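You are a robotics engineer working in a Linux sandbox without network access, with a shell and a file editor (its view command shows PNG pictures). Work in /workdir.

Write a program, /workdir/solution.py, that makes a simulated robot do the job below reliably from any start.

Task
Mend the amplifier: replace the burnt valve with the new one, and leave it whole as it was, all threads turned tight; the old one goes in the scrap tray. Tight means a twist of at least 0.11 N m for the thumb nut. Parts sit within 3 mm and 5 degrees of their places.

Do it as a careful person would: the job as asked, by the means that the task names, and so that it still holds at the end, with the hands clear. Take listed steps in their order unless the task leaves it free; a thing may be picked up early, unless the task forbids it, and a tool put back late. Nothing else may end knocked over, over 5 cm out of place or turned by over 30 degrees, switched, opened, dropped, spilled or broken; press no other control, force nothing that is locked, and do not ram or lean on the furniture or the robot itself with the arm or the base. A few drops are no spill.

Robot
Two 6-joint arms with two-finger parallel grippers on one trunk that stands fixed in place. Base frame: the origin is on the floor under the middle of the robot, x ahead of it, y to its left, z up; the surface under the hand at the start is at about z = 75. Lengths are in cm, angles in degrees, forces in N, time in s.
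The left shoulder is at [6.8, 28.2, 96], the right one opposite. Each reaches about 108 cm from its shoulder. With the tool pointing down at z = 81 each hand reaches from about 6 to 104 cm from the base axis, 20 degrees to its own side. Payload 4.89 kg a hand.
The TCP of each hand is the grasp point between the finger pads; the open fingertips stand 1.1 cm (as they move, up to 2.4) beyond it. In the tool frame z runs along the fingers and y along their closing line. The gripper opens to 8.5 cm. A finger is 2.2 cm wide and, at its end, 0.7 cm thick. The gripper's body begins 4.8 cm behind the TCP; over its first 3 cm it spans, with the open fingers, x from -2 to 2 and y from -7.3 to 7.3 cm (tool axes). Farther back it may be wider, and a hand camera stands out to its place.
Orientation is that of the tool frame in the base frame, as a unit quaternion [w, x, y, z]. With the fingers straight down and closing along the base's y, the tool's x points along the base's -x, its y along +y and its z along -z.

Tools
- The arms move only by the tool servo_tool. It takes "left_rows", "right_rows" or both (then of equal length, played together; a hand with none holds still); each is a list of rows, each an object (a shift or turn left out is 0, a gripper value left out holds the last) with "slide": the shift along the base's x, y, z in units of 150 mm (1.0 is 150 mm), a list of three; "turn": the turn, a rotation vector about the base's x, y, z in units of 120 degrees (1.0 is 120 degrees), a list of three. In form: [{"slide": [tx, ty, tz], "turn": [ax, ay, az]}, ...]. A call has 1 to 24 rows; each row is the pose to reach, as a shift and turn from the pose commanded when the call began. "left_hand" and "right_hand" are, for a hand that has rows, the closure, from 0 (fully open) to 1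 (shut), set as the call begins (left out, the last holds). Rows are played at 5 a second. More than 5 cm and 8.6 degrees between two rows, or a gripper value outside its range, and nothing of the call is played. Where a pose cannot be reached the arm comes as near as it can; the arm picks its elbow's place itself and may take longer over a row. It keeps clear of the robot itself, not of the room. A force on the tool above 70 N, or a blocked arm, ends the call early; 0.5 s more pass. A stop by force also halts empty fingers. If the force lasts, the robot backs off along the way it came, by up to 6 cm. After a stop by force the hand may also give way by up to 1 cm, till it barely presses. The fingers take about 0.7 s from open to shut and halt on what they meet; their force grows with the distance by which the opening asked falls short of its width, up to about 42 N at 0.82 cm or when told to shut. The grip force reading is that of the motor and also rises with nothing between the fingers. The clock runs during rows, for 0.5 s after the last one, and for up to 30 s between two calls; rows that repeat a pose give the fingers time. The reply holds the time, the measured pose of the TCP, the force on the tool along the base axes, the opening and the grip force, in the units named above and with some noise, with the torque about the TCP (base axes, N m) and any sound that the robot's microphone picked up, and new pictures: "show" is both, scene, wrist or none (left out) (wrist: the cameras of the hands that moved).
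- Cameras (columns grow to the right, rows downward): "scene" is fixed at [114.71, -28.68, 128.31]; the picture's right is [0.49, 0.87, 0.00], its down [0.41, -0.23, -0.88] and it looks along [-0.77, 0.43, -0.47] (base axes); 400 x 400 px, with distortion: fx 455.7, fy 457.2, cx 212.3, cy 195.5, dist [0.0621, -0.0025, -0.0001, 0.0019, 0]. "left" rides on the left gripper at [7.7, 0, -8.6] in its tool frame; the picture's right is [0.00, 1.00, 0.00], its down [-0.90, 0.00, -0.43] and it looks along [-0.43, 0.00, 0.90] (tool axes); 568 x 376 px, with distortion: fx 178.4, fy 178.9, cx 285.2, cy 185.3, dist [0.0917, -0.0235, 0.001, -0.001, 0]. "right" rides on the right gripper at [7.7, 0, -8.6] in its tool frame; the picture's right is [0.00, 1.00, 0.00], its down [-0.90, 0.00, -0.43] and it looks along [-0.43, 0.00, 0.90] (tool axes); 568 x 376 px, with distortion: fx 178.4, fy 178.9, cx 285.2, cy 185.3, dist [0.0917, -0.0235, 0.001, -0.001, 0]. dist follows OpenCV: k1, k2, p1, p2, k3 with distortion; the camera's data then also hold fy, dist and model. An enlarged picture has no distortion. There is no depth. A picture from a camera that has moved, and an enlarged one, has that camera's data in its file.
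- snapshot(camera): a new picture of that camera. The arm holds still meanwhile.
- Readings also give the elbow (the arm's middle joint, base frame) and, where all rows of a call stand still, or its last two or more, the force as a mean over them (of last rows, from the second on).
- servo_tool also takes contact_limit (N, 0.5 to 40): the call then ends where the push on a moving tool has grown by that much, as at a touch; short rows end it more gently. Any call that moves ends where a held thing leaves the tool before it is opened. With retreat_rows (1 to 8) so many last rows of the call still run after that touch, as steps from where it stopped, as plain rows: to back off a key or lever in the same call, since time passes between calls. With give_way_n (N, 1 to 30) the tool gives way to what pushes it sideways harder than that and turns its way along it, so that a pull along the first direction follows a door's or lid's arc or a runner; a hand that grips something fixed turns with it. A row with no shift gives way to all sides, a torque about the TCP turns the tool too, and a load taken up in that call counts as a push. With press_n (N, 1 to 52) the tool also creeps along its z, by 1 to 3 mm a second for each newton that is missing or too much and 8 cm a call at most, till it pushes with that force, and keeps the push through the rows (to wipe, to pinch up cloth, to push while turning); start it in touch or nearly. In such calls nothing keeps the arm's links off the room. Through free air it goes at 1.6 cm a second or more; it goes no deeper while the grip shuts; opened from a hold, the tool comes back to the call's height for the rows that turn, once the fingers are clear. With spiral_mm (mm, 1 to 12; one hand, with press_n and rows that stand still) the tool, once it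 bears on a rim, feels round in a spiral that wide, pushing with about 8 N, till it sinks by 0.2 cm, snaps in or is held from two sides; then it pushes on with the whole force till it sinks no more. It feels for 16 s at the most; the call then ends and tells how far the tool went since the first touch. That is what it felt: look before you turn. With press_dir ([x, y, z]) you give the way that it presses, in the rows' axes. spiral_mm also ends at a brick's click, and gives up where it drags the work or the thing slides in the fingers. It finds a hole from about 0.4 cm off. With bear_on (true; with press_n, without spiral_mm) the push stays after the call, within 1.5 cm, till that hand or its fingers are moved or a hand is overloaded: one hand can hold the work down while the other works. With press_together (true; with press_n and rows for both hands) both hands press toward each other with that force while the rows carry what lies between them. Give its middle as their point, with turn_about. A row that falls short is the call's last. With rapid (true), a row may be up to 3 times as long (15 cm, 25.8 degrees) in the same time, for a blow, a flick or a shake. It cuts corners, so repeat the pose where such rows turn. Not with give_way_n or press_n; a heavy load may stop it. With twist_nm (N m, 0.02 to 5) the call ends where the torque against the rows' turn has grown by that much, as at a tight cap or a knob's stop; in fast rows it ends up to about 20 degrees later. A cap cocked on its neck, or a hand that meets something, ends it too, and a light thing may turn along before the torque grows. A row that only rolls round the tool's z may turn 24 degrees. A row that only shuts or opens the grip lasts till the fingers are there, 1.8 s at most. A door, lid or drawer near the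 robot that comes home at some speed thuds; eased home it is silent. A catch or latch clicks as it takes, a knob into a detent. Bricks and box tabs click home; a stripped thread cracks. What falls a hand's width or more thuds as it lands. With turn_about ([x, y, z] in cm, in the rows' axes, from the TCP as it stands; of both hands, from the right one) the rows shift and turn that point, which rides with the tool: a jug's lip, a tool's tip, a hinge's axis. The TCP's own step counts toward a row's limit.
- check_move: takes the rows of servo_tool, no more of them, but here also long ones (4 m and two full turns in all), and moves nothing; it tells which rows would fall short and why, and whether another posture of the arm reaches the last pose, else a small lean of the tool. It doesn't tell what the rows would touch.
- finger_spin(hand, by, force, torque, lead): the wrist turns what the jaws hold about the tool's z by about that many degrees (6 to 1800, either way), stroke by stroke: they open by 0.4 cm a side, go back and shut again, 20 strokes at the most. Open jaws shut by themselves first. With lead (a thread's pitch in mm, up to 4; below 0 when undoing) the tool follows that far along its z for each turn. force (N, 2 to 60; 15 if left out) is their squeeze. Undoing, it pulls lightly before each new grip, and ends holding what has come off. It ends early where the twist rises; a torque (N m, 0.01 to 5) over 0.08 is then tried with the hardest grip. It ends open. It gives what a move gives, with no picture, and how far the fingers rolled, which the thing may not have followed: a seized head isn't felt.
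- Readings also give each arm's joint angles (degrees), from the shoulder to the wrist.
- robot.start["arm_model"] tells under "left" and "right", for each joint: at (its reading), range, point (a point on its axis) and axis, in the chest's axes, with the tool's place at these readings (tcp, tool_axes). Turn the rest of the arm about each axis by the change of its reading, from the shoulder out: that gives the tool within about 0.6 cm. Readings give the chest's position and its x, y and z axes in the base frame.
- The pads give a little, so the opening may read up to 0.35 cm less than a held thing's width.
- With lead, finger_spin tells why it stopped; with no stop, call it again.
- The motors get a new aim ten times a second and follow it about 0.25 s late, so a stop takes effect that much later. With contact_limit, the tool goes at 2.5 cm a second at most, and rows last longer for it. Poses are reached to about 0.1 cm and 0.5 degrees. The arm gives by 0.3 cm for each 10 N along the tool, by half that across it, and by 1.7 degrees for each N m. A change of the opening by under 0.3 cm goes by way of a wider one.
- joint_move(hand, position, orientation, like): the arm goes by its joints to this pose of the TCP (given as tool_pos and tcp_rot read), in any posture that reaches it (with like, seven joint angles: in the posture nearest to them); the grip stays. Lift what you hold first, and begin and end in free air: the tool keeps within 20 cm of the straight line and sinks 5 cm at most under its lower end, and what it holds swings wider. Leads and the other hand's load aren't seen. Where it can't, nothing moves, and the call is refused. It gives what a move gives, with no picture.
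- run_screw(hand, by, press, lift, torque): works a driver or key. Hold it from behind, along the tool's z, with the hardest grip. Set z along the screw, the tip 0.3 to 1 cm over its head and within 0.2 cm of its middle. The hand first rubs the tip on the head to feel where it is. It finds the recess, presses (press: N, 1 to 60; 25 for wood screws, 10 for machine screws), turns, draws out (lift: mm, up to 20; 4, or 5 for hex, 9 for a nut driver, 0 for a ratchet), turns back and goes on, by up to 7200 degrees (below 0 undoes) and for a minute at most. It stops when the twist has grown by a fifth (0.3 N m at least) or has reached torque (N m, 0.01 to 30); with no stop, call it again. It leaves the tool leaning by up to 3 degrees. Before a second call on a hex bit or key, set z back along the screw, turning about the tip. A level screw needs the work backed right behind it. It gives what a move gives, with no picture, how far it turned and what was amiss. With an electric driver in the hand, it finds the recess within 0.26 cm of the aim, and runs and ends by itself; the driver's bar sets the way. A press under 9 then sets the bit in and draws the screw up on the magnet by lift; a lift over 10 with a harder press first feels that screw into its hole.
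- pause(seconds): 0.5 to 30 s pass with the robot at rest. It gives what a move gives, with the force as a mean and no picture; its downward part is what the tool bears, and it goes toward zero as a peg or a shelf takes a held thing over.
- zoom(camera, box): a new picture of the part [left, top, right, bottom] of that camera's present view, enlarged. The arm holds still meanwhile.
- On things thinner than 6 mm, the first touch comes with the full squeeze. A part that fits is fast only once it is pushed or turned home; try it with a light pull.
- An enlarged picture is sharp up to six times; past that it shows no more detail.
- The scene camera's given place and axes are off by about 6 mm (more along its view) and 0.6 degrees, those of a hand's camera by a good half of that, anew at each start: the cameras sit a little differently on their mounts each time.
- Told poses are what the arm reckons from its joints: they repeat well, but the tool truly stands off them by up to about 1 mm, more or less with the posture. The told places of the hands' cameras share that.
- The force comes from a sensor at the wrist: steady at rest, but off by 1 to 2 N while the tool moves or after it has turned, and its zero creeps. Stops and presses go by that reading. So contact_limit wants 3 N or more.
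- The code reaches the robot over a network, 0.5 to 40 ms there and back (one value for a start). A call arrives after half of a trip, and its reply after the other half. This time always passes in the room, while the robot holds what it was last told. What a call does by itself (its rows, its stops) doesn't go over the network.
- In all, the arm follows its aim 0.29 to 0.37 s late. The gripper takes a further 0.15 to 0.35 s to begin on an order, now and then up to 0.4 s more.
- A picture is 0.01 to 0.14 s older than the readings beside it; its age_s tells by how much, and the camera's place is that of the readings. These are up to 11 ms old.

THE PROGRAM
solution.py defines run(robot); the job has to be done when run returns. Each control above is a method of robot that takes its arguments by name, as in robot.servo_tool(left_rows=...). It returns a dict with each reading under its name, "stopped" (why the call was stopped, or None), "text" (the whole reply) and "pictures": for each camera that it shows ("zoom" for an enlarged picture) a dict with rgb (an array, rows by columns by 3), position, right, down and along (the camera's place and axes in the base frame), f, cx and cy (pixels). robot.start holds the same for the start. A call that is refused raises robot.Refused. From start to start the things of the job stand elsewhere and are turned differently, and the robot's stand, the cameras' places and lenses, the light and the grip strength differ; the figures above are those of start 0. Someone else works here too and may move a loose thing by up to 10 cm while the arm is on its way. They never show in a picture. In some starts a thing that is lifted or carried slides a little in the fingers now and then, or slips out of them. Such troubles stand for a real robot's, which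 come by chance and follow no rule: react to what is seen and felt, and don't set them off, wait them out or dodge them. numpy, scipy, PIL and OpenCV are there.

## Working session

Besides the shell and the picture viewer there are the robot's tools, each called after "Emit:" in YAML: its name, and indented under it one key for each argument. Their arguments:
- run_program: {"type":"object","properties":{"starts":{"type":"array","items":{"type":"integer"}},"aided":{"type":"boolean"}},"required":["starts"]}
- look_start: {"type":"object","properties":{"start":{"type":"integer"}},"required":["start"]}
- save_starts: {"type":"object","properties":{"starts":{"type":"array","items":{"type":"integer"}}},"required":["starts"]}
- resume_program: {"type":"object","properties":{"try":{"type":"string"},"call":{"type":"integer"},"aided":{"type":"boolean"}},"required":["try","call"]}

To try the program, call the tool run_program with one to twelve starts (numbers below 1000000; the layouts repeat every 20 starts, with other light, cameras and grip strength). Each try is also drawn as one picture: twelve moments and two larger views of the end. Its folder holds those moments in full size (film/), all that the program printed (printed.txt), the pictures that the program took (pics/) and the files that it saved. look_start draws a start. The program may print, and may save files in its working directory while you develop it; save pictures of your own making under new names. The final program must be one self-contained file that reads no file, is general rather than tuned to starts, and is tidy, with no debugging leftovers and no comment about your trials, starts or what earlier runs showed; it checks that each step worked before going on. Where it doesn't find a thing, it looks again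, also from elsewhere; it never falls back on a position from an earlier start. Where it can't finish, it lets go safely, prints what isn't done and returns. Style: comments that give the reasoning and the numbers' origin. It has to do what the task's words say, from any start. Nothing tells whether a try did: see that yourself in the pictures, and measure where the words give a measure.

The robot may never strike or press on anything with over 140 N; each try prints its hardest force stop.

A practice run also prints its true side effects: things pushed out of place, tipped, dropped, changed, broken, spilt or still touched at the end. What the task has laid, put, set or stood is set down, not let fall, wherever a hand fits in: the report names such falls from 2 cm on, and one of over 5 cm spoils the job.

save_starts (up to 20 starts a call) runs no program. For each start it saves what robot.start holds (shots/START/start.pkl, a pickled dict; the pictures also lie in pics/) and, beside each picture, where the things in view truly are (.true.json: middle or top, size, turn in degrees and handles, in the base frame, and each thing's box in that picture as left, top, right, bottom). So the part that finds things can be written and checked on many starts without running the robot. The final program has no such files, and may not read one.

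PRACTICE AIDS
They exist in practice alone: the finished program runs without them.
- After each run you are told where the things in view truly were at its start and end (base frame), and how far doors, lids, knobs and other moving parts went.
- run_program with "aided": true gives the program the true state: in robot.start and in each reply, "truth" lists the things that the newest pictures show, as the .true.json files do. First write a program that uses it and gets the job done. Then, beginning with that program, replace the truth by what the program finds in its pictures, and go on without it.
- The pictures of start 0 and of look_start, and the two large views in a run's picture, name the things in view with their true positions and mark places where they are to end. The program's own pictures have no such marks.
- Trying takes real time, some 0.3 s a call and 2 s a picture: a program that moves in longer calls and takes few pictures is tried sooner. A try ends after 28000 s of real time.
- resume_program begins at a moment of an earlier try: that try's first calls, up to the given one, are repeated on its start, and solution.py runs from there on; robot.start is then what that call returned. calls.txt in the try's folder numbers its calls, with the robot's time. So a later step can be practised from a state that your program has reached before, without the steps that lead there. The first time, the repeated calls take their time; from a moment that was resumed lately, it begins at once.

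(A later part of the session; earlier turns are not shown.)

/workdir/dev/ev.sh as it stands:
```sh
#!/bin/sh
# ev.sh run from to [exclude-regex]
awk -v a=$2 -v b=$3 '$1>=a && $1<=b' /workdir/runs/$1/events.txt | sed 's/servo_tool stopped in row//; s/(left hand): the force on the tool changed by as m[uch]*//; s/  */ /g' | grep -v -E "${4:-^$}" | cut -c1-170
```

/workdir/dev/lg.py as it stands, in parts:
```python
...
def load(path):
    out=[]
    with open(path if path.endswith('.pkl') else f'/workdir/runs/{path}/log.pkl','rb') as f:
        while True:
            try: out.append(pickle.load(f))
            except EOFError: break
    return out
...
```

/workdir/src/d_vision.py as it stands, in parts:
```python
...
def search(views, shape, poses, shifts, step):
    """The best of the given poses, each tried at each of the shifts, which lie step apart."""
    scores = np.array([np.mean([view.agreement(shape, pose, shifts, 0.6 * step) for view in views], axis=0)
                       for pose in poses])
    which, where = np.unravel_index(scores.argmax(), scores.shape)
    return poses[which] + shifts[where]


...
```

```bash
cd /workdir; cat > dev/moved.py <<'EOF'
from lg import *
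for run in sys.argv[1:]:
    last={}; print(run)
    L=load(run)
    for i,(n,tag,k,d) in enumerate(L):
        for t in d.get('truth',[]):
            if t['name'] not in('amplifier','scrap tray','valve holder','valve guard','new valve','screening can') or 'centre' not in t: continue
            c=np.array(t['centre']); nm=t['name']
            if nm in last and np.linalg.norm(c-last[nm][0])>.25 and not any(nm.split()[-1] in L[j][1] for j in range(last[nm][1],i+1)):
                print(f"  {nm} {last[nm][0]}->{c} calls {last[nm][1]}({last[nm][2]})..{i}({tag})")
            last[nm]=(c,i,tag)
EOF
cd dev; python moved.py $(cd ../runs; ls -d 025*) | cut -c1-170; python lg.py 025_start100 486 500 | cut -c1-170; grep -n "! " ../runs/025_start105/events.txt | sed -n '8,22p' | cut -c1-220
```

```text
025_start100
  new valve [58.7 28.4 77.8]->[54.2 34.3 76.1] calls 132(park:left nut/carry)..133(park:left nut/carry)
  new valve [54.2 34.3 76.1]->[51.3 36.  76.1] calls 133(park:left nut/carry)..134(park:left nut/carry)
  valve guard [61.1 13.  87.2]->[61.6 13.1 87.7] calls 743(withdraw)..744(withdraw)
025_start101
  valve guard [63.1 48.9 77.2]->[63.1 48.9 82.6] calls 150(check_hold)..151(carry)
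  valve guard [63.1 48.9 82.6]->[57.   8.  82.6] calls 152(carry)..153(carry)
  valve guard [57.   8.  82.6]->[57.   8.  91.1] calls 153(carry)..154(carry)
  valve guard [57.   8.  91.1]->[66.  8. 91.] calls 154(carry)..155(carry)
  screening can [66.   8.  82.7]->[66.3  8.  82.9] calls 181(take:guard)..182(withdraw)
  screening can [66.3  8.  82.9]->[66.   8.  82.8] calls 182(withdraw)..183(withdraw)
  screening can [66.1  7.9 82.7]->[66.4  8.  82.9] calls 216(take:guard)..217(withdraw)
  screening can [66.4  8.  82.9]->[66.   8.  82.8] calls 217(withdraw)..218(withdraw)
025_start102
  screening can [69.  -7.1 80. ]->[69.  -7.  80.8] calls 169(check_hold)..170(carry)
  screening can [69.  -7.  80.8]->[70.1  7.9 80.8] calls 170(carry)..171(carry)
  screening can [70.1  7.9 80.8]->[70.   7.9 89.6] calls 171(carry)..172(carry)
  screening can [70.   7.9 89.6]->[76.   7.9 89.6] calls 172(carry)..173(carry)
  screening can [69.1 -7.  80. ]->[69.1 -7.  80.7] calls 226(check_hold)..227(carry)
  screening can [69.1 -7.  80.7]->[70.   7.9 80.7] calls 227(carry)..228(carry)
  screening can [70.   7.9 80.7]->[70.   7.9 89.6] calls 228(carry)..229(carry)
  screening can [70.   7.9 89.6]->[76.   7.9 89.6] calls 229(carry)..230(carry)
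  screening can [69. -7. 80.]->[69.   4.9 80.1] calls 283(check_hold)..284(carry)
  screening can [69.   4.9 80.1]->[69.   4.9 80.7] calls 284(carry)..285(carry)
  screening can [69.   4.9 80.7]->[69.9  7.9 80.7] calls 285(carry)..286(carry)
  screening can [69.9  7.9 80.7]->[70.   8.  89.7] calls 286(carry)..287(carry)
  screening can [70.   8.  89.7]->[76.   8.  89.7] calls 287(carry)..288(carry)
  screening can [69.1 -7.  80. ]->[69.1 -7.  80.7] calls 341(check_hold)..342(carry)
  screening can [69.1 -7.  80.7]->[70.   8.  80.7] calls 342(carry)..343(carry)
  screening can [70.   8.  80.7]->[70.   8.  89.6] calls 343(carry)..344(carry)
  screening can [70.   8.  89.6]->[76.   8.  89.7] calls 344(carry)..345(carry)
  screening can [69. -7. 80.]->[69.   4.9 80. ] calls 415(check_hold)..416(carry)
  screening can [69.   4.9 80. ]->[68.9  4.9 80.7] calls 416(carry)..417(carry)
  screening can [69.   4.9 80.7]->[70.   7.9 80.7] calls 418(carry)..419(carry)
  screening can [70.   7.9 80.7]->[70.   7.9 89.6] calls 419(carry)..420(carry)
  screening can [70.   7.9 89.6]->[76.   7.9 89.6] calls 420(carry)..421(carry)
  screening can [69. -7. 80.]->[69.  -7.  80.7] calls 474(check_hold)..475(carry)
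  screening can [69.  -7.  80.7]->[70.   8.  80.7] calls 475(carry)..476(carry)
  screening can [70.   8.  80.7]->[70.   8.  89.6] calls 476(carry)..477(carry)
  screening can [70.   8.  89.6]->[76.   8.  89.6] calls 477(carry)..478(carry)
  new valve [69.  26.  79.4]->[69.  14.  79.3] calls 547(check_hold)..548(carry)
  new valve [69.  14.  79.3]->[69.  14.1 80.6] calls 548(carry)..549(carry)
  new valve [69.  14.1 80.6]->[70.   7.9 80.5] calls 549(carry)..550(carry)
  new valve [70.   7.9 80.5]->[70.   7.9 84. ] calls 550(carry)..551(carry)
  new valve [70.   7.9 84. ]->[76.   7.9 84.1] calls 551(carry)..552(carry)
  new valve [70.1 24.  79.4]->[67.   8.  79.3] calls 623(check_hold)..624(carry)
  new valve [67.   8.  79.3]->[67.   8.  84.1] calls 624(carry)..625(carry)
  new valve [67.   8.  84.1]->[75.9  8.  84.1] calls 625(carry)..626(carry)
  new valve [70.  24.  79.4]->[66.9  8.  79.3] calls 698(check_hold)..699(carry)
  new valve [66.9  8.  79.3]->[67.   8.  84.1] calls 699(carry)..700(carry)
  new valve [67.   8.  84.1]->[76.   8.  84.1] calls 700(carry)..701(carry)
  new valve [70.  23.6 78.5]->[70.  23.6 77.8] calls 710(withdraw)..711(withdraw)
025_start103
  new valve [65.8 35.2 79.4]->[61.5 31.  79.4] calls 219(check_hold)..220(carry)
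  new valve [61.5 31.  79.4]->[61.5 31.  80.8] calls 220(carry)..221(carry)
  new valve [61.5 31.  80.8]->[65.1 18.1 80.7] calls 221(carry)..222(carry)
  new valve [65.1 18.1 80.7]->[65.1 18.1 84.2] calls 222(carry)..223(carry)
  new valve [65.1 18.1 84.2]->[71.  18.1 84.2] calls 223(carry)..224(carry)
  new valve [64.   3.1 79.4]->[62.  18.1 79.3] calls 319(carry)..320(carry)
  new valve [62.  18.1 79.3]->[62.  18.1 84.1] calls 320(carry)..321(carry)
  new valve [62.  18.1 84.1]->[71.1 18.1 84.1] calls 321(carry)..322(carry)
  new valve [64.   3.  79.3]->[62.  18.1 79.4] calls 373(check_hold)..374(carry)
  new valve [62.  18.1 79.4]->[62.  18.1 84.2] calls 374(carry)..375(carry)
  new valve [62.  18.1 84.2]->[71.  18.1 84.2] calls 375(carry)..376(carry)
  new valve [64.1  3.1 79.4]->[62.1 18.  79.2] calls 428(check_hold)..429(carry)
  new valve [62.1 18.  79.2]->[62.1 18.  84. ] calls 429(carry)..430(carry)
  new valve [62.1 18.  84. ]->[71.1 18.  84. ] calls 430(carry)..431(carry)
025_start104
025_start105
  valve guard [71.8 54.9 77.2]->[62.9 54.9 77.2] calls 148(check_hold)..149(carry)
  valve guard [62.9 54.9 77.2]->[62.9 54.9 78.7] calls 149(carry)..150(carry)
  valve guard [62.9 54.9 78.7]->[57.4 21.5 78.8] calls 150(carry)..151(carry)
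  valve guard [57.4 21.5 78.8]->[57.4 21.5 91.2] calls 151(carry)..152(carry)
  valve guard [57.4 21.5 91.2]->[65.9 13.  91.2] calls 152(carry)..153(carry)
  valve guard [71.9 55.  77.2]->[67.9 55.1 75.7] calls 206(check_hold)..207(carry)
  valve guard [67.9 55.  77.3]->[61.9 55.  77.3] calls 236(check_hold)..237(carry)
  valve guard [61.9 55.  77.3]->[61.9 55.  78.8] calls 237(carry)..238(carry)
  valve guard [61.9 55.  78.8]->[56.8 14.3 78.6] calls 239(carry)..240(carry)
  screening can [66.  13.  82.7]->[68.1  1.6 82.7] calls 239(carry)..240(carry)
  amplifier [69.  13.  81.9]->[70.2  3.6 81.9] calls 188(park:guard/carry)..240(carry)
  scrap tray [70.  -7.  76.4]->[ 72.6 -13.4  76.4] calls 187(park:guard/carry)..240(carry)
  valve guard [56.9 14.3 78.6]->[57.4 14.5 90.9] calls 242(carry)..243(carry)
  valve guard [57.4 14.5 90.9]->[57.  14.3 90.8] calls 243(carry)..244(carry)
  valve guard [57.  14.3 90.8]->[66.  14.4 90.8] calls 244(carry)..245(carry)
025_start110
  screening can [65.9 52.  80. ]->[65.9 52.  81.5] calls 164(check_hold)..165(carry)
  screening can [65.9 52.  81.5]->[62.  13.  81.5] calls 165(carry)..166(carry)
  screening can [62.  13.  81.5]->[62.  13.  89.6] calls 166(carry)..167(carry)
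  screening can [62.  13.  89.6]->[70.9 13.  89.6] calls 167(carry)..168(carry)
  new valve [72.1 36.6 79.3]->[63.1 36.6 79.3] calls 425(check_hold)..426(carry)
  new valve [63.1 36.6 79.3]->[63.1 36.6 80.8] calls 426(carry)..427(carry)
  new valve [63.1 36.6 80.8]->[61.9 13.  80.8] calls 427(carry)..428(carry)
  new valve [61.9 13.  80.8]->[62.  13.  84.1] calls 428(carry)..429(carry)
  new valve [62.  13.  84.1]->[70.9 13.  84.1] calls 429(carry)..430(carry)
  new valve [65.9 52.  79.3]->[65.9 52.  80.8] calls 577(check_hold)..578(carry)
  new valve [65.9 52.  80.8]->[61.9 13.  80.8] calls 578(carry)..579(carry)
  new valve [61.9 13.  80.8]->[62.  13.  84.1] calls 579(carry)..580(carry)
  new valve [62.  13.  84.1]->[70.9 13.  84.1] calls 580(carry)..581(carry)
  new valve [65.9 52.  79.3]->[65.9 52.  80.9] calls 635(check_hold)..636(carry)
  new valve [65.9 52.  80.9]->[62.  13.  80.9] calls 636(carry)..637(carry)
  new valve [62.  13.  80.9]->[62.  13.  84.2] calls 637(carry)..638(carry)
  new valve [62.  13.  84.2]->[71.  13.  84.2] calls 638(carry)..639(carry)
025_start111
  new valve [66.9 21.3 79.3]->[66.9 21.4 81.5] calls 248(check_hold)..249(carry)
  new valve [66.9 21.4 81.5]->[66.9 12.3 81.5] calls 249(carry)..250(carry)
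  new valve [66.9 12.3 81.5]->[66.9 12.3 84.1] calls 250(carry)..251(carry)
  new valve [66.9 12.3 84.1]->[76.1 13.  84.1] calls 251(carry)..252(carry)
188 servo park:left nut/carry {'left_rows': 4} 487.6 [49.82, 20.88, 82.99] F [0.0, 0.2, -0.6] w 2.2 g 32.8  [] []
189 servo park:left nut/carry {'left_rows': 3} 488.8 [49.87, 20.84, 84.53] F [-0.3, 0.0, -0.9] w 2.2 g 33.1  [] []
190 servo park:left nut/carry {'left_rows': 23} 494.1 [52.88, 43.01, 84.57] F [0.7, 2.8, 1.4] w 2.2 g 34.0  [] []
191 servo park:left nut/set_down {'left_rows': 3} 495.3 [52.88, 43.01, 84.58] F [1.0, 3.3, 1.2] w 2.2 g 33.9  [] []
192 servo park:left nut/set_down {'contact_limit': 4, 'left_rows': 14} 497.3 [52.9, 42.99, 81.84] F [-0.2, 0.8, -0.2] w 2.2 g 32.8  [] []
193 servo park:left nut/set_down {'contact_limit': 4, 'left_rows': 22} 498.8 [52.9, 42.99, 81.84] F [0.1, 0.0, -0.6] w 2.2 g 33.2  [] []
194 servo withdraw {'contact_limit': 15, 'left_rows': 2} 499.8 [52.9, 43.0, 82.83] F [-0.3, -0.3, -1.3] w 2.2 g 33.6  [] []
67: 113  565.9   ! servo_tool stopped in row 14 (left hand): the force on the tool changed by as muc [] pos [66.01, 39.97, 77.51] F [0.0, 0.5, 0.2] T 0.02 w 2.21
86: 135  602.9   ! servo_tool stopped in row 14 (left hand): the force on the tool changed by as muc [] pos [71.94, 54.96, 77.45] F [-0.1, 0.1, 0.2] T 0.01 w 4.39
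112: 156  636.5   ! servo_tool  ['heard: thud'] pos [57.51, 21.52, 92.87] F [0.0, -0.5, -0.4] T 0.01 w 5.43
140: 193  692.7   ! servo_tool stopped in row 13 (left hand): the force on the tool changed by as muc [] pos [71.92, 55.05, 77.45] F [0.3, -0.1, 0.6] T 0.01 w 4.39
158: 207  713.8  ! servo_tool stopped in row 6 (left hand): the held thing left the tool; the comman [] pos [62.85, 55.02, 79.08] F [0.4, -0.4, -0.5] T -0.01 w 3.59
193: 249  775.8   ! servo_tool  ['heard: thud'] pos [58.37, 20.6, 93.22] F [0.5, 0.0, -0.7] T 0.0 w 5.43
210: 274  814.0  ! servo_tool stopped in row 6 (left hand): the force on the tool changed by as much [] pos [58.3, 18.32, 77.36] F [1.0, 0.2, 0.6] T -0.04 w 5.85
219: 283  832.0  ! servo_tool stopped in row 6 (left hand): the force on the tool changed by as much [] pos [58.37, 18.2, 77.41] F [-0.2, 0.2, 0.9] T -0.02 w 5.85
228: 292  850.2  ! servo_tool stopped in row 6 (left hand): the force on the tool changed by as much [] pos [58.33, 18.33, 77.36] F [0.4, -0.1, 1.3] T 0.0 w 5.85
237: 301  868.4  ! servo_tool stopped in row 6 (left hand): the force on the tool changed by as much [] pos [58.33, 18.26, 77.39] F [-0.2, -0.5, 1.5] T 0.02 w 5.85
246: 310  886.7  ! servo_tool stopped in row 6 (left hand): the force on the tool changed by as much [] pos [58.39, 18.36, 77.36] F [0.5, 0.1, 0.9] T 0.0 w 5.85
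255: 319  904.9  ! servo_tool stopped in row 6 (left hand): the force on the tool changed by as much [] pos [58.38, 18.24, 77.38] F [0.3, 0.1, 1.3] T -0.03 w 5.85
264: 328  923.1  ! servo_tool stopped in row 6 (left hand): the force on the tool changed by as much [] pos [58.37, 18.33, 77.37] F [0.3, -0.1, 1.5] T -0.02 w 5.85
273: 337  941.3  ! servo_tool stopped in row 6 (left hand): the force on the tool changed by as much [] pos [58.33, 18.22, 77.38] F [0.3, 0.1, 1.1] T -0.01 w 5.85
282: 346  959.9  ! servo_tool stopped in row 6 (left hand): the force on the tool changed by as much [] pos [58.35, 18.33, 77.37] F [-0.3, 0.3, 0.7] T -0.02 w 5.88
```

```bash
cd /workdir; sh dev/ev.sh 025_start105 193 248 'best|fit |withdraw|take RAISED' | cut -c1-170; cd dev; python lg.py 025_start105 750 775 | cut -c1-170;  python - <<'EOF'
from lg import *
L=load('025_start100')
for i in (192,193): print(L[i][3]['text'][:900]); print()
EOF
```

```text
 193 692.7 ! 13 [] pos [71.92, 55.05, 77.45] F [0.3, -0.1, 0.6] T 0.01 w 4.39
 195 696.3 GYM guard ok setbacks 1
 195 696.3 STEP 6
 195 696.3 take guard
 195 696.3 = [71.96 54.99 77.47 y89.9 t180.0]
 198 704.1 glance guard
 199 704.1 = [71.89 55.00 75.07 y0.1 t0.0] ERR guard [-0.01 0. 0.12] tilt 0.0/0
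 201 707.2 glance guard
 202 707.2 = [71.89 55.00 75.07 y0.1 t0.0] ERR guard [-0.01 -0. 0.12] tilt 0.0/0
 205 711.3 check_hold 
 206 711.3 = held [-0.05 -0.02 2.47 y90.1 t179.8] slant 0.2 ERR guard [-0.07 -0.08 0.02] tilt 0.2/0
 206 711.3 = [65.98 13.03 89.04 y90.0 t179.8]
 206 711.3 carry [65.98 13.03 89.04 y90.0 t179.8]
 207 713.8 ! 6 (left hand): the held thing left the tool; the comman [] pos [62.85, 55.02, 79.08] F [0.4, -0.4, -0.5] T -0.01 w 3.59
 207 713.8 carry RAISED the guard slipped out of the fingers
 209 717.2 take guard
 209 717.2 find guard
 217 726.1 scan 1.0s [67.82 54.97 75.07 y0.1 t0.0] [67.82 57.47 75.07 y0.1 t0.0] [67.82 50.97 75.07 y0.1 t0.0]
 217 726.1 inspect guard [67.82 54.97 75.07 y0.1 t0.0]
 225 736.2 = True [67.91 55.06 75.06 y0.4 t0.0] ERR guard [ 0.01 -0.04 0.11] tilt 0.0/0
 225 736.2 = [67.91 55.06 77.46 y90.4 t180.0]
 228 746.7 glance guard
 229 746.7 = [67.91 55.06 75.06 y0.4 t0.0] ERR guard [ 0.01 -0.04 0.11] tilt 0.0/0
 231 749.8 glance guard
 232 749.8 = [67.91 55.12 75.06 y0.4 t0.0] ERR guard [0.01 0.02 0.11] tilt 0.0/0
 235 753.9 check_hold 
 236 753.9 = held [-0.01 -0.02 2.39 y90.0 t179.9] slant -0.1 ERR guard [-0.01 0.01 0.01] tilt 0.1/0
 236 753.9 = [65.98 13.00 88.96 y89.9 t179.9]
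 236 753.9 carry [65.98 13.00 88.96 y89.9 t179.9]
 245 770.5 STEP 7
 245 770.5 check_hold 
 246 770.5 = held [-0.01 -0.04 2.73 y90.0 t179.9] slant -0.1 ERR guard [-0.06 -1.44 0.08] tilt 0.3/2
 246 770.5 park guard
 246 770.5 = [72.00 55.01 77.81 y89.9 t179.9]
 246 770.5 carry [72.00 55.01 77.81 y89.9 t179.9]
 248 774.2 DROP guard from [62.86 15.99 90.45 y0.2 t0.1] uv [-3.1 3. 15.4]
233 servo take:guard {'contact_limit': 4, 'left_rows': 1} 750.6 [67.91, 55.04, 77.46] F [-0.3, -0.3, 0.0] w 5.8 g 0.0  [] []
234 servo take:guard {'left_rows': 1, 'left_hand': 0.58} 752.6 [67.96, 55.13, 77.46] F [-0.8, -0.5, -0.1] w 4.39 g 31.6  [] []
235 servo take:guard {'contact_limit': 20, 'left_rows': 3} 753.9 [67.9, 55.07, 78.98] F [-0.2, 0.7, -2.0] w 4.39 g 31.3  [] []
237 servo carry {'left_rows': 5} 755.9 [61.92, 55.1, 78.98] F [0.7, 0.2, -1.8] w 4.39 g 32.2  [] []
238 servo carry {'left_rows': 3} 757.1 [61.91, 55.09, 80.5] F [-0.1, 0.7, -2.1] w 4.39 g 31.1  [] []
239 servo carry {'left_rows': 5} 758.7 [61.91, 55.1, 80.47] F [-2.5, 1.4, -1.9] w 4.39 g 31.1  [] []
240 servo carry {'left_rows': 19} 763.1 [56.77, 12.9, 80.45] F [-4.0, 2.0, -1.2] w 4.45 g 27.6  [] []
241 servo carry {'left_rows': 3} 764.3 [56.75, 12.9, 80.45] F [-8.7, -1.1, -1.3] w 4.45 g 28.0  [] []
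242 servo carry {'left_rows': 3} 765.5 [56.83, 12.95, 80.43] F [-14.9, -1.2, -0.4] w 4.45 g 28.3  [] []
243 servo carry {'left_rows': 7} 767.5 [57.39, 13.2, 92.9] F [-0.2, -0.1, -1.8] w 4.39 g 28.0  [] []
244 servo carry {'left_rows': 3} 768.7 [56.97, 12.98, 92.87] F [0.4, 0.4, -1.4] w 4.39 g 28.0  [] []
245 servo carry {'left_rows': 6} 770.5 [65.96, 13.03, 92.88] F [-0.3, -0.2, -1.5] w 4.39 g 27.8  [] []
247 servo park:guard/carry {'left_rows': 3} 773.2 [65.98, 13.03, 93.22] F [-0.3, 0.1, -2.0] w 4.39 g 27.7  [] []
248 servo park:guard/carry {'left_rows': 2, 'left_hand': 1.0} 774.2 [62.9, 16.01, 93.18] F [0.2, 0.1, -2.1] w 4.39 g 27.7  [] []
clock: 497.3
left_tool_pos: [52.9, 42.99, 81.84]
left_tcp_rot: [0.001, 0.865, 0.003, 0.502]
left_wrist_force: [-0.2, 0.8, -0.2]
left_ft_torque: [-0.05, 0.02, -0.09]
left_width: 2.2
left_gripper_force: 32.8
left_joint angles: [-33.3, 55.4, 0.0, 152.7, 263.8, 61.7, 162.4]
left_elbow: [35.61, 60.59, 120.2]
left hand out of reach, approached as far as the arm can: row 7 (row 7: the arm would meet the robot's body; short by 0.6 cm and 0.0 degrees)
right_tool_pos: [40.0, -36.03, 109.98]
right_tcp_rot: [0.001, 0.001, 1.0, 0.001]
right_wrist_force: [0.4, 0.6, 0.1]
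right_ft_torque: [-0.07, 0.04, 0.0]
right_width: 8.53
right_gripper_force: 0.0
right_joint angles: [-12.9, -24.2, 0.0, 115.0, 90.9, 89.9, -12.9]
right_elbow: [-10.8, -37.4, 134.8]
left joints allow a turn about the tool's z of: [330.0, -10.0]
chest position: [-0.0, -0.02, 96.01]
chest axes: [[1.0, 0.0, 0.0], [0.0, 1.0, 0.0], [0.0, 0.0,

clock: 498.8
left_tool_pos: [52.9, 42.99, 81.84]
left_tcp_rot: [0.001, 0.865, 0.003, 0.502]
left_wrist_force: [0.1, 0.0, -0.6]
left_ft_torque: [0.0, 0.0, 0.0]
left_width: 2.2
left_gripper_force: 33.2
left_joint angles: [-33.3, 55.3, 0.0, 152.7, 263.8, 61.7, 162.4]
left_elbow: [35.61, 60.59, 120.2]
left hand out of reach, approached as far as the arm can: row 4 (row 4: the arm would meet the robot's body; short by 0.4 cm and 0.0 degrees)
right_tool_pos: [40.0, -36.03, 109.98]
right_tcp_rot: [0.001, 0.001, 1.0, 0.001]
right_wrist_force: [0.3, 0.4, 0.2]
right_ft_torque: [-0.04, 0.02, 0.0]
right_width: 8.53
right_gripper_force: 0.0
right_joint angles: [-12.9, -24.2, 0.0, 115.0, 90.9, 89.9, -12.9]
right_elbow: [-10.8, -37.4, 134.8]
left joints allow a turn about the tool's z of: [330.0, -10.0]
chest position: [-0.0, -0.02, 96.01]
chest axes: [[1.0, 0.0, 0.0], [0.0, 1.0, 0.0], [0.0, 0.0, 1.0]]
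```

```bash
cd /workdir; sh dev/ev.sh 025_start103 453 590 'best|withdraw|take RAISED|check_hold $|set_down \[|carry \[|glance [a-z ]*$' | cut -c1-150 | head -70
```

```text
 453 1110.2 fit [62.00 18.02 75.98 y14.2 t89.0] 0.39
 453 1110.2 fit [62.14 17.91 75.96 y41.7 t89.1] 0.60
 453 1110.2 fit [62.14 17.92 75.96 y43.6 t89.0] 0.59
 453 1110.2 = True [62.14 17.92 75.96 y43.6 t89.0] ERR new valve [-0.02 -0.11 -0.09] tilt 89.0/90
 453 1110.2 = [64.62 16.19 77.80 y-34.9 t165.0]
 458 1124.5 fit [62.14 17.92 75.96 y43.6 t89.0] 0.64
 458 1124.5 = [62.14 17.92 75.96 y43.6 t89.0] ERR new valve [-0.02 -0.11 -0.09] tilt 89.0/90
 461 1127.6 fit [62.14 17.92 75.96 y43.6 t89.0] 0.55
 461 1127.6 = [62.14 17.92 75.96 y43.6 t89.0] ERR new valve [-0.02 -0.11 -0.09] tilt 89.0/90
 464 1131.8 = held [-3.39 0.00 0.98 y-161.0 t76.0] slant 104.0 ERR new valve [ 0.12 -0.14 -0.07] tilt 89.0/90
 464 1131.8 park new valve
 464 1131.8 = [72.26 -11.32 77.79 y-45.0 t166.0]
 471 1146.8 ! 14 [] pos [72.27, -11.26, 77.77] F [0.0, -0.9, 0.4] T 0.03 w 2.04
 473 1150.4 take new valve
 473 1150.4 = [72.23 -11.30 77.81 y-45.0 t165.0]
 477 1158.1 fit [70.29 -8.96 76.02 y45.0 t90.0] 0.29
 477 1158.1 = [70.29 -8.96 76.02 y45.0 t90.0] ERR new valve [ 0.11 -0.08 -0.08] tilt 90.0/90
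 480 1161.3 fit [70.25 -9.01 76.02 y45.0 t90.0] 0.31
 480 1161.3 = [70.25 -9.01 76.02 y45.0 t90.0] ERR new valve [ 0.06 -0.13 -0.08] tilt 90.0/90
 483 1165.2 = held [-3.36 -0.01 0.95 y-162.8 t75.0] slant 105.0 ERR new valve [ 0.11 -0.16 0.01] tilt 90.0/90
 483 1165.2 park new valve
 483 1165.2 = [72.15 -11.34 77.81 y-60.0 t165.0]
 489 1179.4 ! 14 [] pos [72.16, -11.27, 77.8] F [0.2, 0.5, 0.3] T -0.03 w 2.09
 491 1183.0 take new valve
 491 1183.0 = [72.16 -11.36 77.81 y-60.2 t165.0]
 495 1190.7 fit [70.96 -8.56 76.02 y29.8 t90.0] 0.25
 495 1190.7 glance RAISED the new valve is not where it was
 497 1194.3 take new valve
 497 1194.3 find new valve
 505 1204.5 scan 0.8s [70.95 -8.44 76.02 y-60.0 t90.0] [71.40 -2.70 76.39 y-84.0 t90.0] [77.89 -7.79 76.02 y-168.0 t90.0]
 505 1204.5 inspect new valve [70.95 -8.44 76.02 y-60.0 t90.0]
 513 1214.5 fit [70.88 -8.44 76.04 y-151.9 t90.4] 0.57
 513 1214.5 fit [70.86 -8.42 76.12 y92.1 t92.8] 0.54
 513 1214.5 fit [70.86 -8.46 76.05 y-150.6 t90.2] 0.57
 513 1214.5 = True [70.86 -8.46 76.05 y-150.6 t90.2] ERR new valve [-0.01 -0.13 -0.06] tilt 90.2/90
 513 1214.5 = [72.37 -11.08 77.83 y-60.0 t165.0]
 517 1225.2 fit [70.86 -8.46 76.05 y-150.6 t90.2] 0.46
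 517 1225.2 = [70.86 -8.46 76.05 y-150.6 t90.2] ERR new valve [-0.01 -0.13 -0.06] tilt 90.2/90
 520 1228.4 fit [70.92 -8.43 76.05 y-150.6 t90.2] 0.42
 520 1228.4 = [70.92 -8.43 76.05 y-150.6 t90.2] ERR new valve [ 0.05 -0.1 -0.06] tilt 90.2/90
 523 1232.6 = held [-3.29 0.01 0.98 y133.0 t74.8] slant 105.2 ERR new valve [ 0.04 -0.08 -0.01] tilt 90.1/90
 523 1232.6 park new valve
 523 1232.6 = [72.11 -11.27 77.83 y-60.0 t164.8]
 528 1245.0 ! 14 [] pos [72.13, -11.21, 77.86] F [0.0, -1.1, -0.6] T 0.03 w 2.04
 530 1248.7 take new valve
 530 1248.7 = [72.16 -11.35 77.81 y-59.8 t165.0]
 534 1256.4 fit [70.82 -8.64 76.02 y-149.8 t90.0] 0.35
 534 1256.4 = [70.82 -8.64 76.02 y-149.8 t90.0] ERR new valve [ 0.16 -0.1 0.02] tilt 90.0/90
 537 1259.5 fit [70.76 -8.67 76.02 y-149.8 t90.0] 0.33
 537 1259.5 = [70.76 -8.67 76.02 y-149.8 t90.0] ERR new valve [ 0.1 -0.14 0.02] tilt 90.0/90
 540 1263.7 = held [-3.41 -0.01 0.88 y133.0 t74.8] slant 105.2 ERR new valve [ 0.05 -0.14 -0.02] tilt 90.0/90
 540 1263.7 park new valve
 540 1263.7 = [72.18 -11.39 77.76 y-60.0 t164.8]
 544 1274.7 ! 13 [] pos [72.19, -11.36, 77.75] F [0.6, 0.0, 0.9] T -0.03 w 2.04
 546 1278.8 take new valve
 546 1278.8 = [72.16 -11.36 77.81 y-60.2 t165.0]
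 550 1286.5 fit [70.72 -8.70 76.02 y-150.2 t90.0] 0.37
 550 1286.5 = [70.72 -8.70 76.02 y-150.2 t90.0] ERR new valve [ 0.13 -0.07 0.02] tilt 90.0/90
 553 1289.6 fit [70.72 -8.70 76.02 y-150.2 t90.0] 0.31
 553 1289.6 = [70.72 -8.70 76.02 y-150.2 t90.0] ERR new valve [ 0.13 -0.07 0.02] tilt 90.0/90
 556 1293.6 = held [-3.36 -0.01 0.92 y132.7 t74.9] slant 105.1 ERR new valve [ 0.07 -0.16 0.03] tilt 90.0/90
 556 1293.6 park new valve
 556 1293.6 = [72.15 -11.34 77.79 y-60.0 t164.9]
 560 1304.6 ! 13 [] pos [72.19, -11.3, 77.79] F [0.9, 0.6, 1.1] T -0.04 w 2.04
 562 1308.3 take new valve
 562 1308.3 = [72.16 -11.36 77.81 y-60.1 t165.0]
 566 1316.0 fit [70.78 -8.67 76.02 y-150.1 t90.0] 0.24
 566 1316.0 glance RAISED the new valve is not where it was
 568 1319.6 take new valve
 568 1319.6 find new valve
```

```bash
cd /workdir; wc -l src/*.py; grep -n "def park" -A26 src/g_job.py | head -40; sh dev/ev.sh 025_start104 134 175 'best|withdraw|take RAISED|glance [a-z ]*$' | cut -c1-150 | head -24;  sh dev/ev.sh 025_start110 171 370 'best|withdraw|take RAISED|glance [a-z ]*$|inspect|= False' | cut -c1-120 | grep -E "scan|survey|True|fit .* 0\.[4-9]" | head -30
```

```text
   86 src/a_geom.py
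   71 src/b_shapes.py
  103 src/c_things.py
  251 src/d_vision.py
  182 src/e_arm.py
  283 src/f_stock.py
  407 src/g_job.py
 1383 total
169:    def park(self, part):
170-        """Sets the load down on the bench where there is most room, upright if the grip allows it."""
171-        arm, spots = self.arm, self.work_area(1)
172-        lean = STEEPEST + 3 - (STEEPEST + 3 - self.slant()) % 90
173-        if abs(lean - self.slant()) < 45:
174-            outline = np.linspace(-1, 1, 7)[:, None] * self.amplifier.pose.R[:, 1] * (part.half_length - part.radius)
175-        else:
176-            # The hand that will stand it up needs room for its camera.
177-            outline = np.linspace(0, 12, 7)[:, None] * X
178-        points = (spots[:, None] + outline).reshape(-1, 3)
179-        # The fifth nearest point of the clutter, since a stain on the mat may have left a few.
180-        gaps = [self.clutter.query(points, [5])[0][:, 0], self.inside(points)]
181-        gaps += [thing.gap(points) for thing in self.standing()]
182-        room = np.min(gaps, axis=0).reshape(len(spots), -1).min(1) - part.radius
183-        merit = np.minimum(room, 6) - 0.05 * np.linalg.norm(spots - self.amplifier.pose.t, axis=1)
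184-        spot = next(spot for spot in spots[np.argsort(-merit)]
185-                    if arm.posture(hand_at(spot + 24 * Z))[0] > 1 and all(span(spot, b.t) > 5 for b in self.bumps))
186-        hand = self.lowered(spot, lean)
187-        self.carry(hand)
188-        self.set_down(hand)
189-        part.pose = hand @ arm.held
190-
191-    def clear_away(self, part):
192-        self.fetch(part)
193-        self.park(part)
194-
195-    def discard(self, part):
 134 407.3 DROP left nut from [56.88 25.71 85.63 y0.3 t0.3] uv [-4.1 12.7 10.6]
 135 408.5 ! servo_tool ['heard: thud'] pos [56.81, 25.64, 88.19] F [0.3, 0.2, -0.1] T 0.03 w 3.15
 136 409.7 carry RAISED the left nut slipped out of the fingers
 136 409.7 park RAISED the left nut slipped out of the fingers
 138 412.6 take left nut
 138 412.6 find left nut
 146 422.3 scan 0.1s [60.48 24.87 76.13 y-72.0 t90.0]
 146 422.3 inspect left nut [60.48 24.87 76.13 y-72.0 t90.0]
 154 431.6 fit [60.46 24.83 76.23 y97.4 t90.8] 0.14
 154 431.6 fit [60.98 24.87 76.29 y106.5 t108.3] 0.36
 154 431.6 fit [60.96 24.84 76.21 y107.2 t109.3] 0.36
 154 431.6 = True [60.96 24.84 76.21 y107.2 t109.3] ERR left nut [0.09 0.09 0.26] tilt 109.3/180
 154 431.6 = [61.09 24.67 77.76 y-51.2 t165.0]
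 156 436.7 ! 9 [] pos [61.11, 24.67, 90.28] F [-0.3, 0.0, 0.7] T 0.01 w 3.55
 158 439.3 take left nut
 158 439.3 = [61.09 24.67 77.76 y-51.2 t165.0]
 160 443.2 ! 9 [] pos [61.11, 24.67, 90.27] F [0.0, 0.1, 1.9] T 0.0 w 3.55
 162 445.9 take left nut
 162 445.9 = [61.09 24.67 77.76 y-51.2 t165.0]
 164 449.6 ! 9 [] pos [61.15, 24.69, 90.26] F [-0.1, 0.7, 1.6] T 0.02 w 3.55
 166 452.3 take left nut
 166 452.3 = [61.09 24.67 77.76 y-51.2 t165.0]
 168 456.2 ! 9 [] pos [61.15, 24.67, 90.27] F [0.3, 0.1, 2.1] T 0.02 w 3.59
 170 458.6 take left nut
 183 705.2 scan 1.1s [74.48 13.40 81.04 y180.0 t90.0] [65.79 11.40 76.44 y-84.0 t90.0] [66.52 14.32 76.44 y96.0 t90.0]
 207 738.3 scan 5.5s [71.18 12.72 79.58 y132.0 t15.0] [56.44 11.16 75.72 y-96.0 t30.0] [66.71 13.08 76.02 y-96.0 t45.0]
 231 776.8 survey 
 255 810.7 scan 5.8s [68.84 7.67 80.59 y12.0 t90.0] [68.76 9.90 80.59 y0.0 t90.0] [72.96 4.50 80.59 y0.0 t90.0] [72.96 2
 303 885.9 survey 14
 327 922.1 scan 28.0s [93.26 23.40 76.44 y0.0 t90.0] [94.00 40.31 76.44 y84.0 t90.0] [78.84 5.21 84.74 y96.0 t90.0]
 335 961.3 fit [100.01 23.32 75.93 y11.1 t81.4] 0.43
 335 961.3 fit [100.03 23.31 75.99 y-32.1 t81.6] 0.42
 335 961.3 = True [100.03 23.31 75.99 y-32.1 t81.6] ERR can [71.25 10.41 75. ] tilt 81.6/90
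 357 1002.8 scan 1.0s [93.04 23.38 76.44 y0.0 t90.0] [93.04 28.78 76.44 y0.0 t90.0] [92.12 22.89 76.44 y96.0 t90.0]
 365 1013.2 fit [93.11 23.33 75.88 y57.0 t87.5] 0.41
 365 1013.2 fit [93.06 23.30 76.36 y-40.0 t80.0] 0.51
 365 1013.2 fit [93.04 23.23 76.53 y-54.8 t81.2] 0.48
 365 1013.2 = True [93.04 23.23 76.53 y-54.8 t81.2] ERR can [71.21 10.47 75.57] tilt 81.2/90
```

```bash
cd /workdir; sh dev/ev.sh 025_start100 698 745 'best|withdraw|take RAISED|glance [a-z ]*$|take r' | cut -c1-130 | head -32; cat > dev/agr2.py <<'EOF'
import sys,re,glob,collections
st=collections.defaultdict(list)
for pat in sys.argv[1:]:
  for f in sorted(glob.glob(f'/workdir/runs/{pat}*/events.txt')):
    last=None; cur=None
    for l in open(f):
        w=l.split()
        if len(w)<3: continue
        if w[2]=='fit': last=float(w[-1])
        elif w[2] in('inspect','glance') and 'RAISED' not in l: cur=w[2]+' '+' '.join(x for x in w[3:5] if x.isalpha())
        elif (w[2]=='=' or 'RAISED' in l) and cur and last is not None:
            m=re.search(r'\[([^\]]*)\] tilt (\S+)/(\S+)',l); ok='?'
            if m:
                e=max(abs(float(x)) for x in m[1].split()); t=float(m[2]); tt=float(m[3]) if m[3]!='None' else 0
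                ok=('up' if tt<20 else 'inv' if tt>160 else 'lie')+('' if e<.45 and abs(t-tt)<15 else ' WRONG')
            if 'False' in l or 'RAISED' in l: ok='NO'
            st[cur.replace('left ','').replace('right ','')+' '+ok].append(last); cur=None; last=None
for k in sorted(st):
    v=sorted(st[k]); print(f'{k:32s} n={len(v):3d} low',v[:4],'med',v[len(v)//2],'high',v[-3:])
EOF
python dev/agr2.py 024 025
```

```text
 698 1500.0 fit [56.65 12.94 75.06 y-0.9 t0.6] 0.68
 698 1500.0 fit [56.65 12.95 75.06 y2.1 t0.7] 0.69
 698 1500.0 fit [56.65 12.94 76.55 y-177.9 t180.0] 0.69
 698 1500.0 = True [56.65 12.94 76.55 y-177.9 t180.0] ERR right nut [0.05 0.04 0.11] tilt 180.0/180
 698 1500.0 = [55.72 12.94 77.87 y180.0 t150.0]
 702 1512.1 ! 3 [] pos [55.78, 12.92, 80.73] F [-0.7, -0.4, -0.1] T 0.03 w 3.55
 704 1515.6 = [55.72 12.94 77.87 y180.0 t150.0]
 707 1524.1 ! 3 [] pos [55.77, 12.93, 80.72] F [-0.3, -0.3, -0.1] T 0.0 w 3.55
 709 1527.5 = [55.72 12.94 77.87 y180.0 t150.0]
 712 1535.8 ! 3 [] pos [55.74, 12.96, 80.7] F [0.1, -0.1, 0.7] T -0.01 w 3.55
 714 1539.3 = [55.72 12.94 77.87 y180.0 t150.0]
 717 1547.7 ! 3 [] pos [55.77, 12.94, 80.7] F [-0.7, -0.5, 0.3] T 0.02 w 3.55
 719 1551.2 = [55.72 12.94 77.87 y180.0 t150.0]
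 722 1559.9 ! 3 [] pos [55.76, 12.93, 80.72] F [0.5, -0.3, 0.4] T 0.01 w 3.55
 724 1563.2 = [55.72 12.94 77.87 y180.0 t150.0]
 727 1571.6 ! 3 [] pos [55.75, 12.9, 80.7] F [-0.5, -0.4, 0.9] T 0.03 w 3.55
 729 1575.1 = [55.72 12.94 77.87 y180.0 t150.0]
 732 1583.6 ! 3 [] pos [55.75, 12.93, 80.72] F [-0.2, -0.6, 0.4] T 0.02 w 3.52
 734 1586.8 = [55.72 12.94 77.87 y180.0 t150.0]
 737 1595.3 ! 3 [] pos [55.77, 12.93, 80.7] F [-1.0, -0.3, 0.4] T 0.01 w 3.52
 739 1598.8 = [55.85 12.47 77.87 y-150.0 t150.0]
 741 1606.5 ! servo_tool ['heard: pop'] pos [55.87, 12.48, 81.69] F [-0.1, -0.2, 0.1] T 0.04 w 3.52
 742 1607.6 ! 3 [] pos [55.87, 12.46, 81.33] F [-0.3, -0.1, 0.5] T -0.03 w 3.52
 742 1607.6 GYM right nut FAILED too many setbacks
glance burnt valve NO            n=  1 low [0.02] med 0.02 high [0.02]
glance burnt valve lie           n=  2 low [0.38, 0.68] med 0.68 high [0.38, 0.68]
glance burnt valve up            n= 16 low [0.65, 0.67, 0.69, 0.7] med 0.71 high [0.74, 0.76, 0.78]
glance can NO                    n=  3 low [0.18, 0.43, 0.48] med 0.43 high [0.18, 0.43, 0.48]
glance can lie                   n= 66 low [0.4, 0.43, 0.44, 0.44] med 0.76 high [0.84, 0.85, 0.85]
glance can lie WRONG             n=  1 low [0.31] med 0.31 high [0.31]
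glance can up                    n= 50 low [0.62, 0.62, 0.63, 0.65] med 0.74 high [0.83, 0.83, 0.85]
glance guard inv WRONG           n=  9 low [0.75, 0.77, 0.78, 0.78] med 0.79 high [0.8, 0.8, 0.81]
glance guard lie                 n=  2 low [0.91, 0.96] med 0.96 high [0.91, 0.96]
glance guard up                  n= 38 low [0.67, 0.68, 0.69, 0.7] med 0.79 high [0.97, 0.97, 0.97]
glance new valve NO              n= 13 low [0.02, 0.24, 0.25, 0.25] med 0.26 high [0.27, 0.27, 0.28]
glance new valve lie             n=124 low [0.28, 0.28, 0.29, 0.29] med 0.44 high [0.67, 0.71, 0.73]
glance new valve lie WRONG       n=  1 low [0.4] med 0.4 high [0.4]
glance new valve up              n= 52 low [0.76, 0.77, 0.78, 0.78] med 0.82 high [0.87, 0.87, 0.87]
glance nut NO                    n=  2 low [0.11, 0.82] med 0.82 high [0.11, 0.82]
glance nut inv                   n=  5 low [0.58, 0.72, 0.73, 0.75] med 0.73 high [0.73, 0.75, 0.83]
glance nut lie                   n= 12 low [0.43, 0.48, 0.51, 0.59] med 0.63 high [0.69, 0.7, 0.71]
glance nut up                    n=110 low [0.64, 0.64, 0.64, 0.64] med 0.71 high [0.8, 0.82, 0.82]
glance scrap tray up             n=  9 low [0.42, 0.51, 0.68, 0.72] med 0.74 high [0.78, 0.8, 0.83]
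inspect burnt valve lie          n=  9 low [0.49, 0.51, 0.53, 0.61] med 0.65 high [0.67, 0.69, 0.69]
inspect burnt valve up           n=  1 low [0.8] med 0.8 high [0.8]
inspect can NO                   n= 12 low [0.12, 0.14, 0.15, 0.15] med 0.18 high [0.2, 0.23, 0.29]
inspect can lie                  n=  2 low [0.8, 0.82] med 0.82 high [0.8, 0.82]
inspect can lie WRONG            n=  2 low [0.42, 0.48] med 0.48 high [0.42, 0.48]
inspect can up                   n=  8 low [0.68, 0.74, 0.78, 0.87] med 0.9 high [0.92, 0.92, 0.92]
inspect guard inv WRONG          n=  1 low [0.86] med 0.86 high [0.86]
inspect guard lie                n=  1 low [0.96] med 0.96 high [0.96]
inspect guard up                 n=  7 low [0.71, 0.76, 0.76, 0.77] med 0.77 high [0.91, 0.97, 0.98]
inspect new valve NO             n=  8 low [0.15, 0.15, 0.16, 0.2] med 0.21 high [0.23, 0.24, 0.25]
inspect new valve lie            n= 17 low [0.44, 0.47, 0.49, 0.5] med 0.56 high [0.6, 0.61, 0.62]
inspect new valve lie WRONG      n=  1 low [0.38] med 0.38 high [0.38]
inspect new valve up             n= 22 low [0.53, 0.59, 0.6, 0.62] med 0.81 high [0.86, 0.86, 0.87]
inspect nut NO                   n=  1 low [0.42] med 0.42 high [0.42]
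inspect nut inv                  n=  4 low [0.58, 0.69, 0.81, 0.84] med 0.81 high [0.69, 0.81, 0.84]
inspect nut inv WRONG            n=  1 low [0.36] med 0.36 high [0.36]
inspect nut lie                  n=  2 low [0.79, 0.8] med 0.8 high [0.79, 0.8]
inspect nut up                   n= 12 low [0.65, 0.67, 0.68, 0.69] med 0.83 high [0.89, 0.89, 0.9]
inspect scrap tray up            n= 23 low [0.79, 0.79, 0.8, 0.8] med 0.82 high [0.83, 0.84, 0.84]
```

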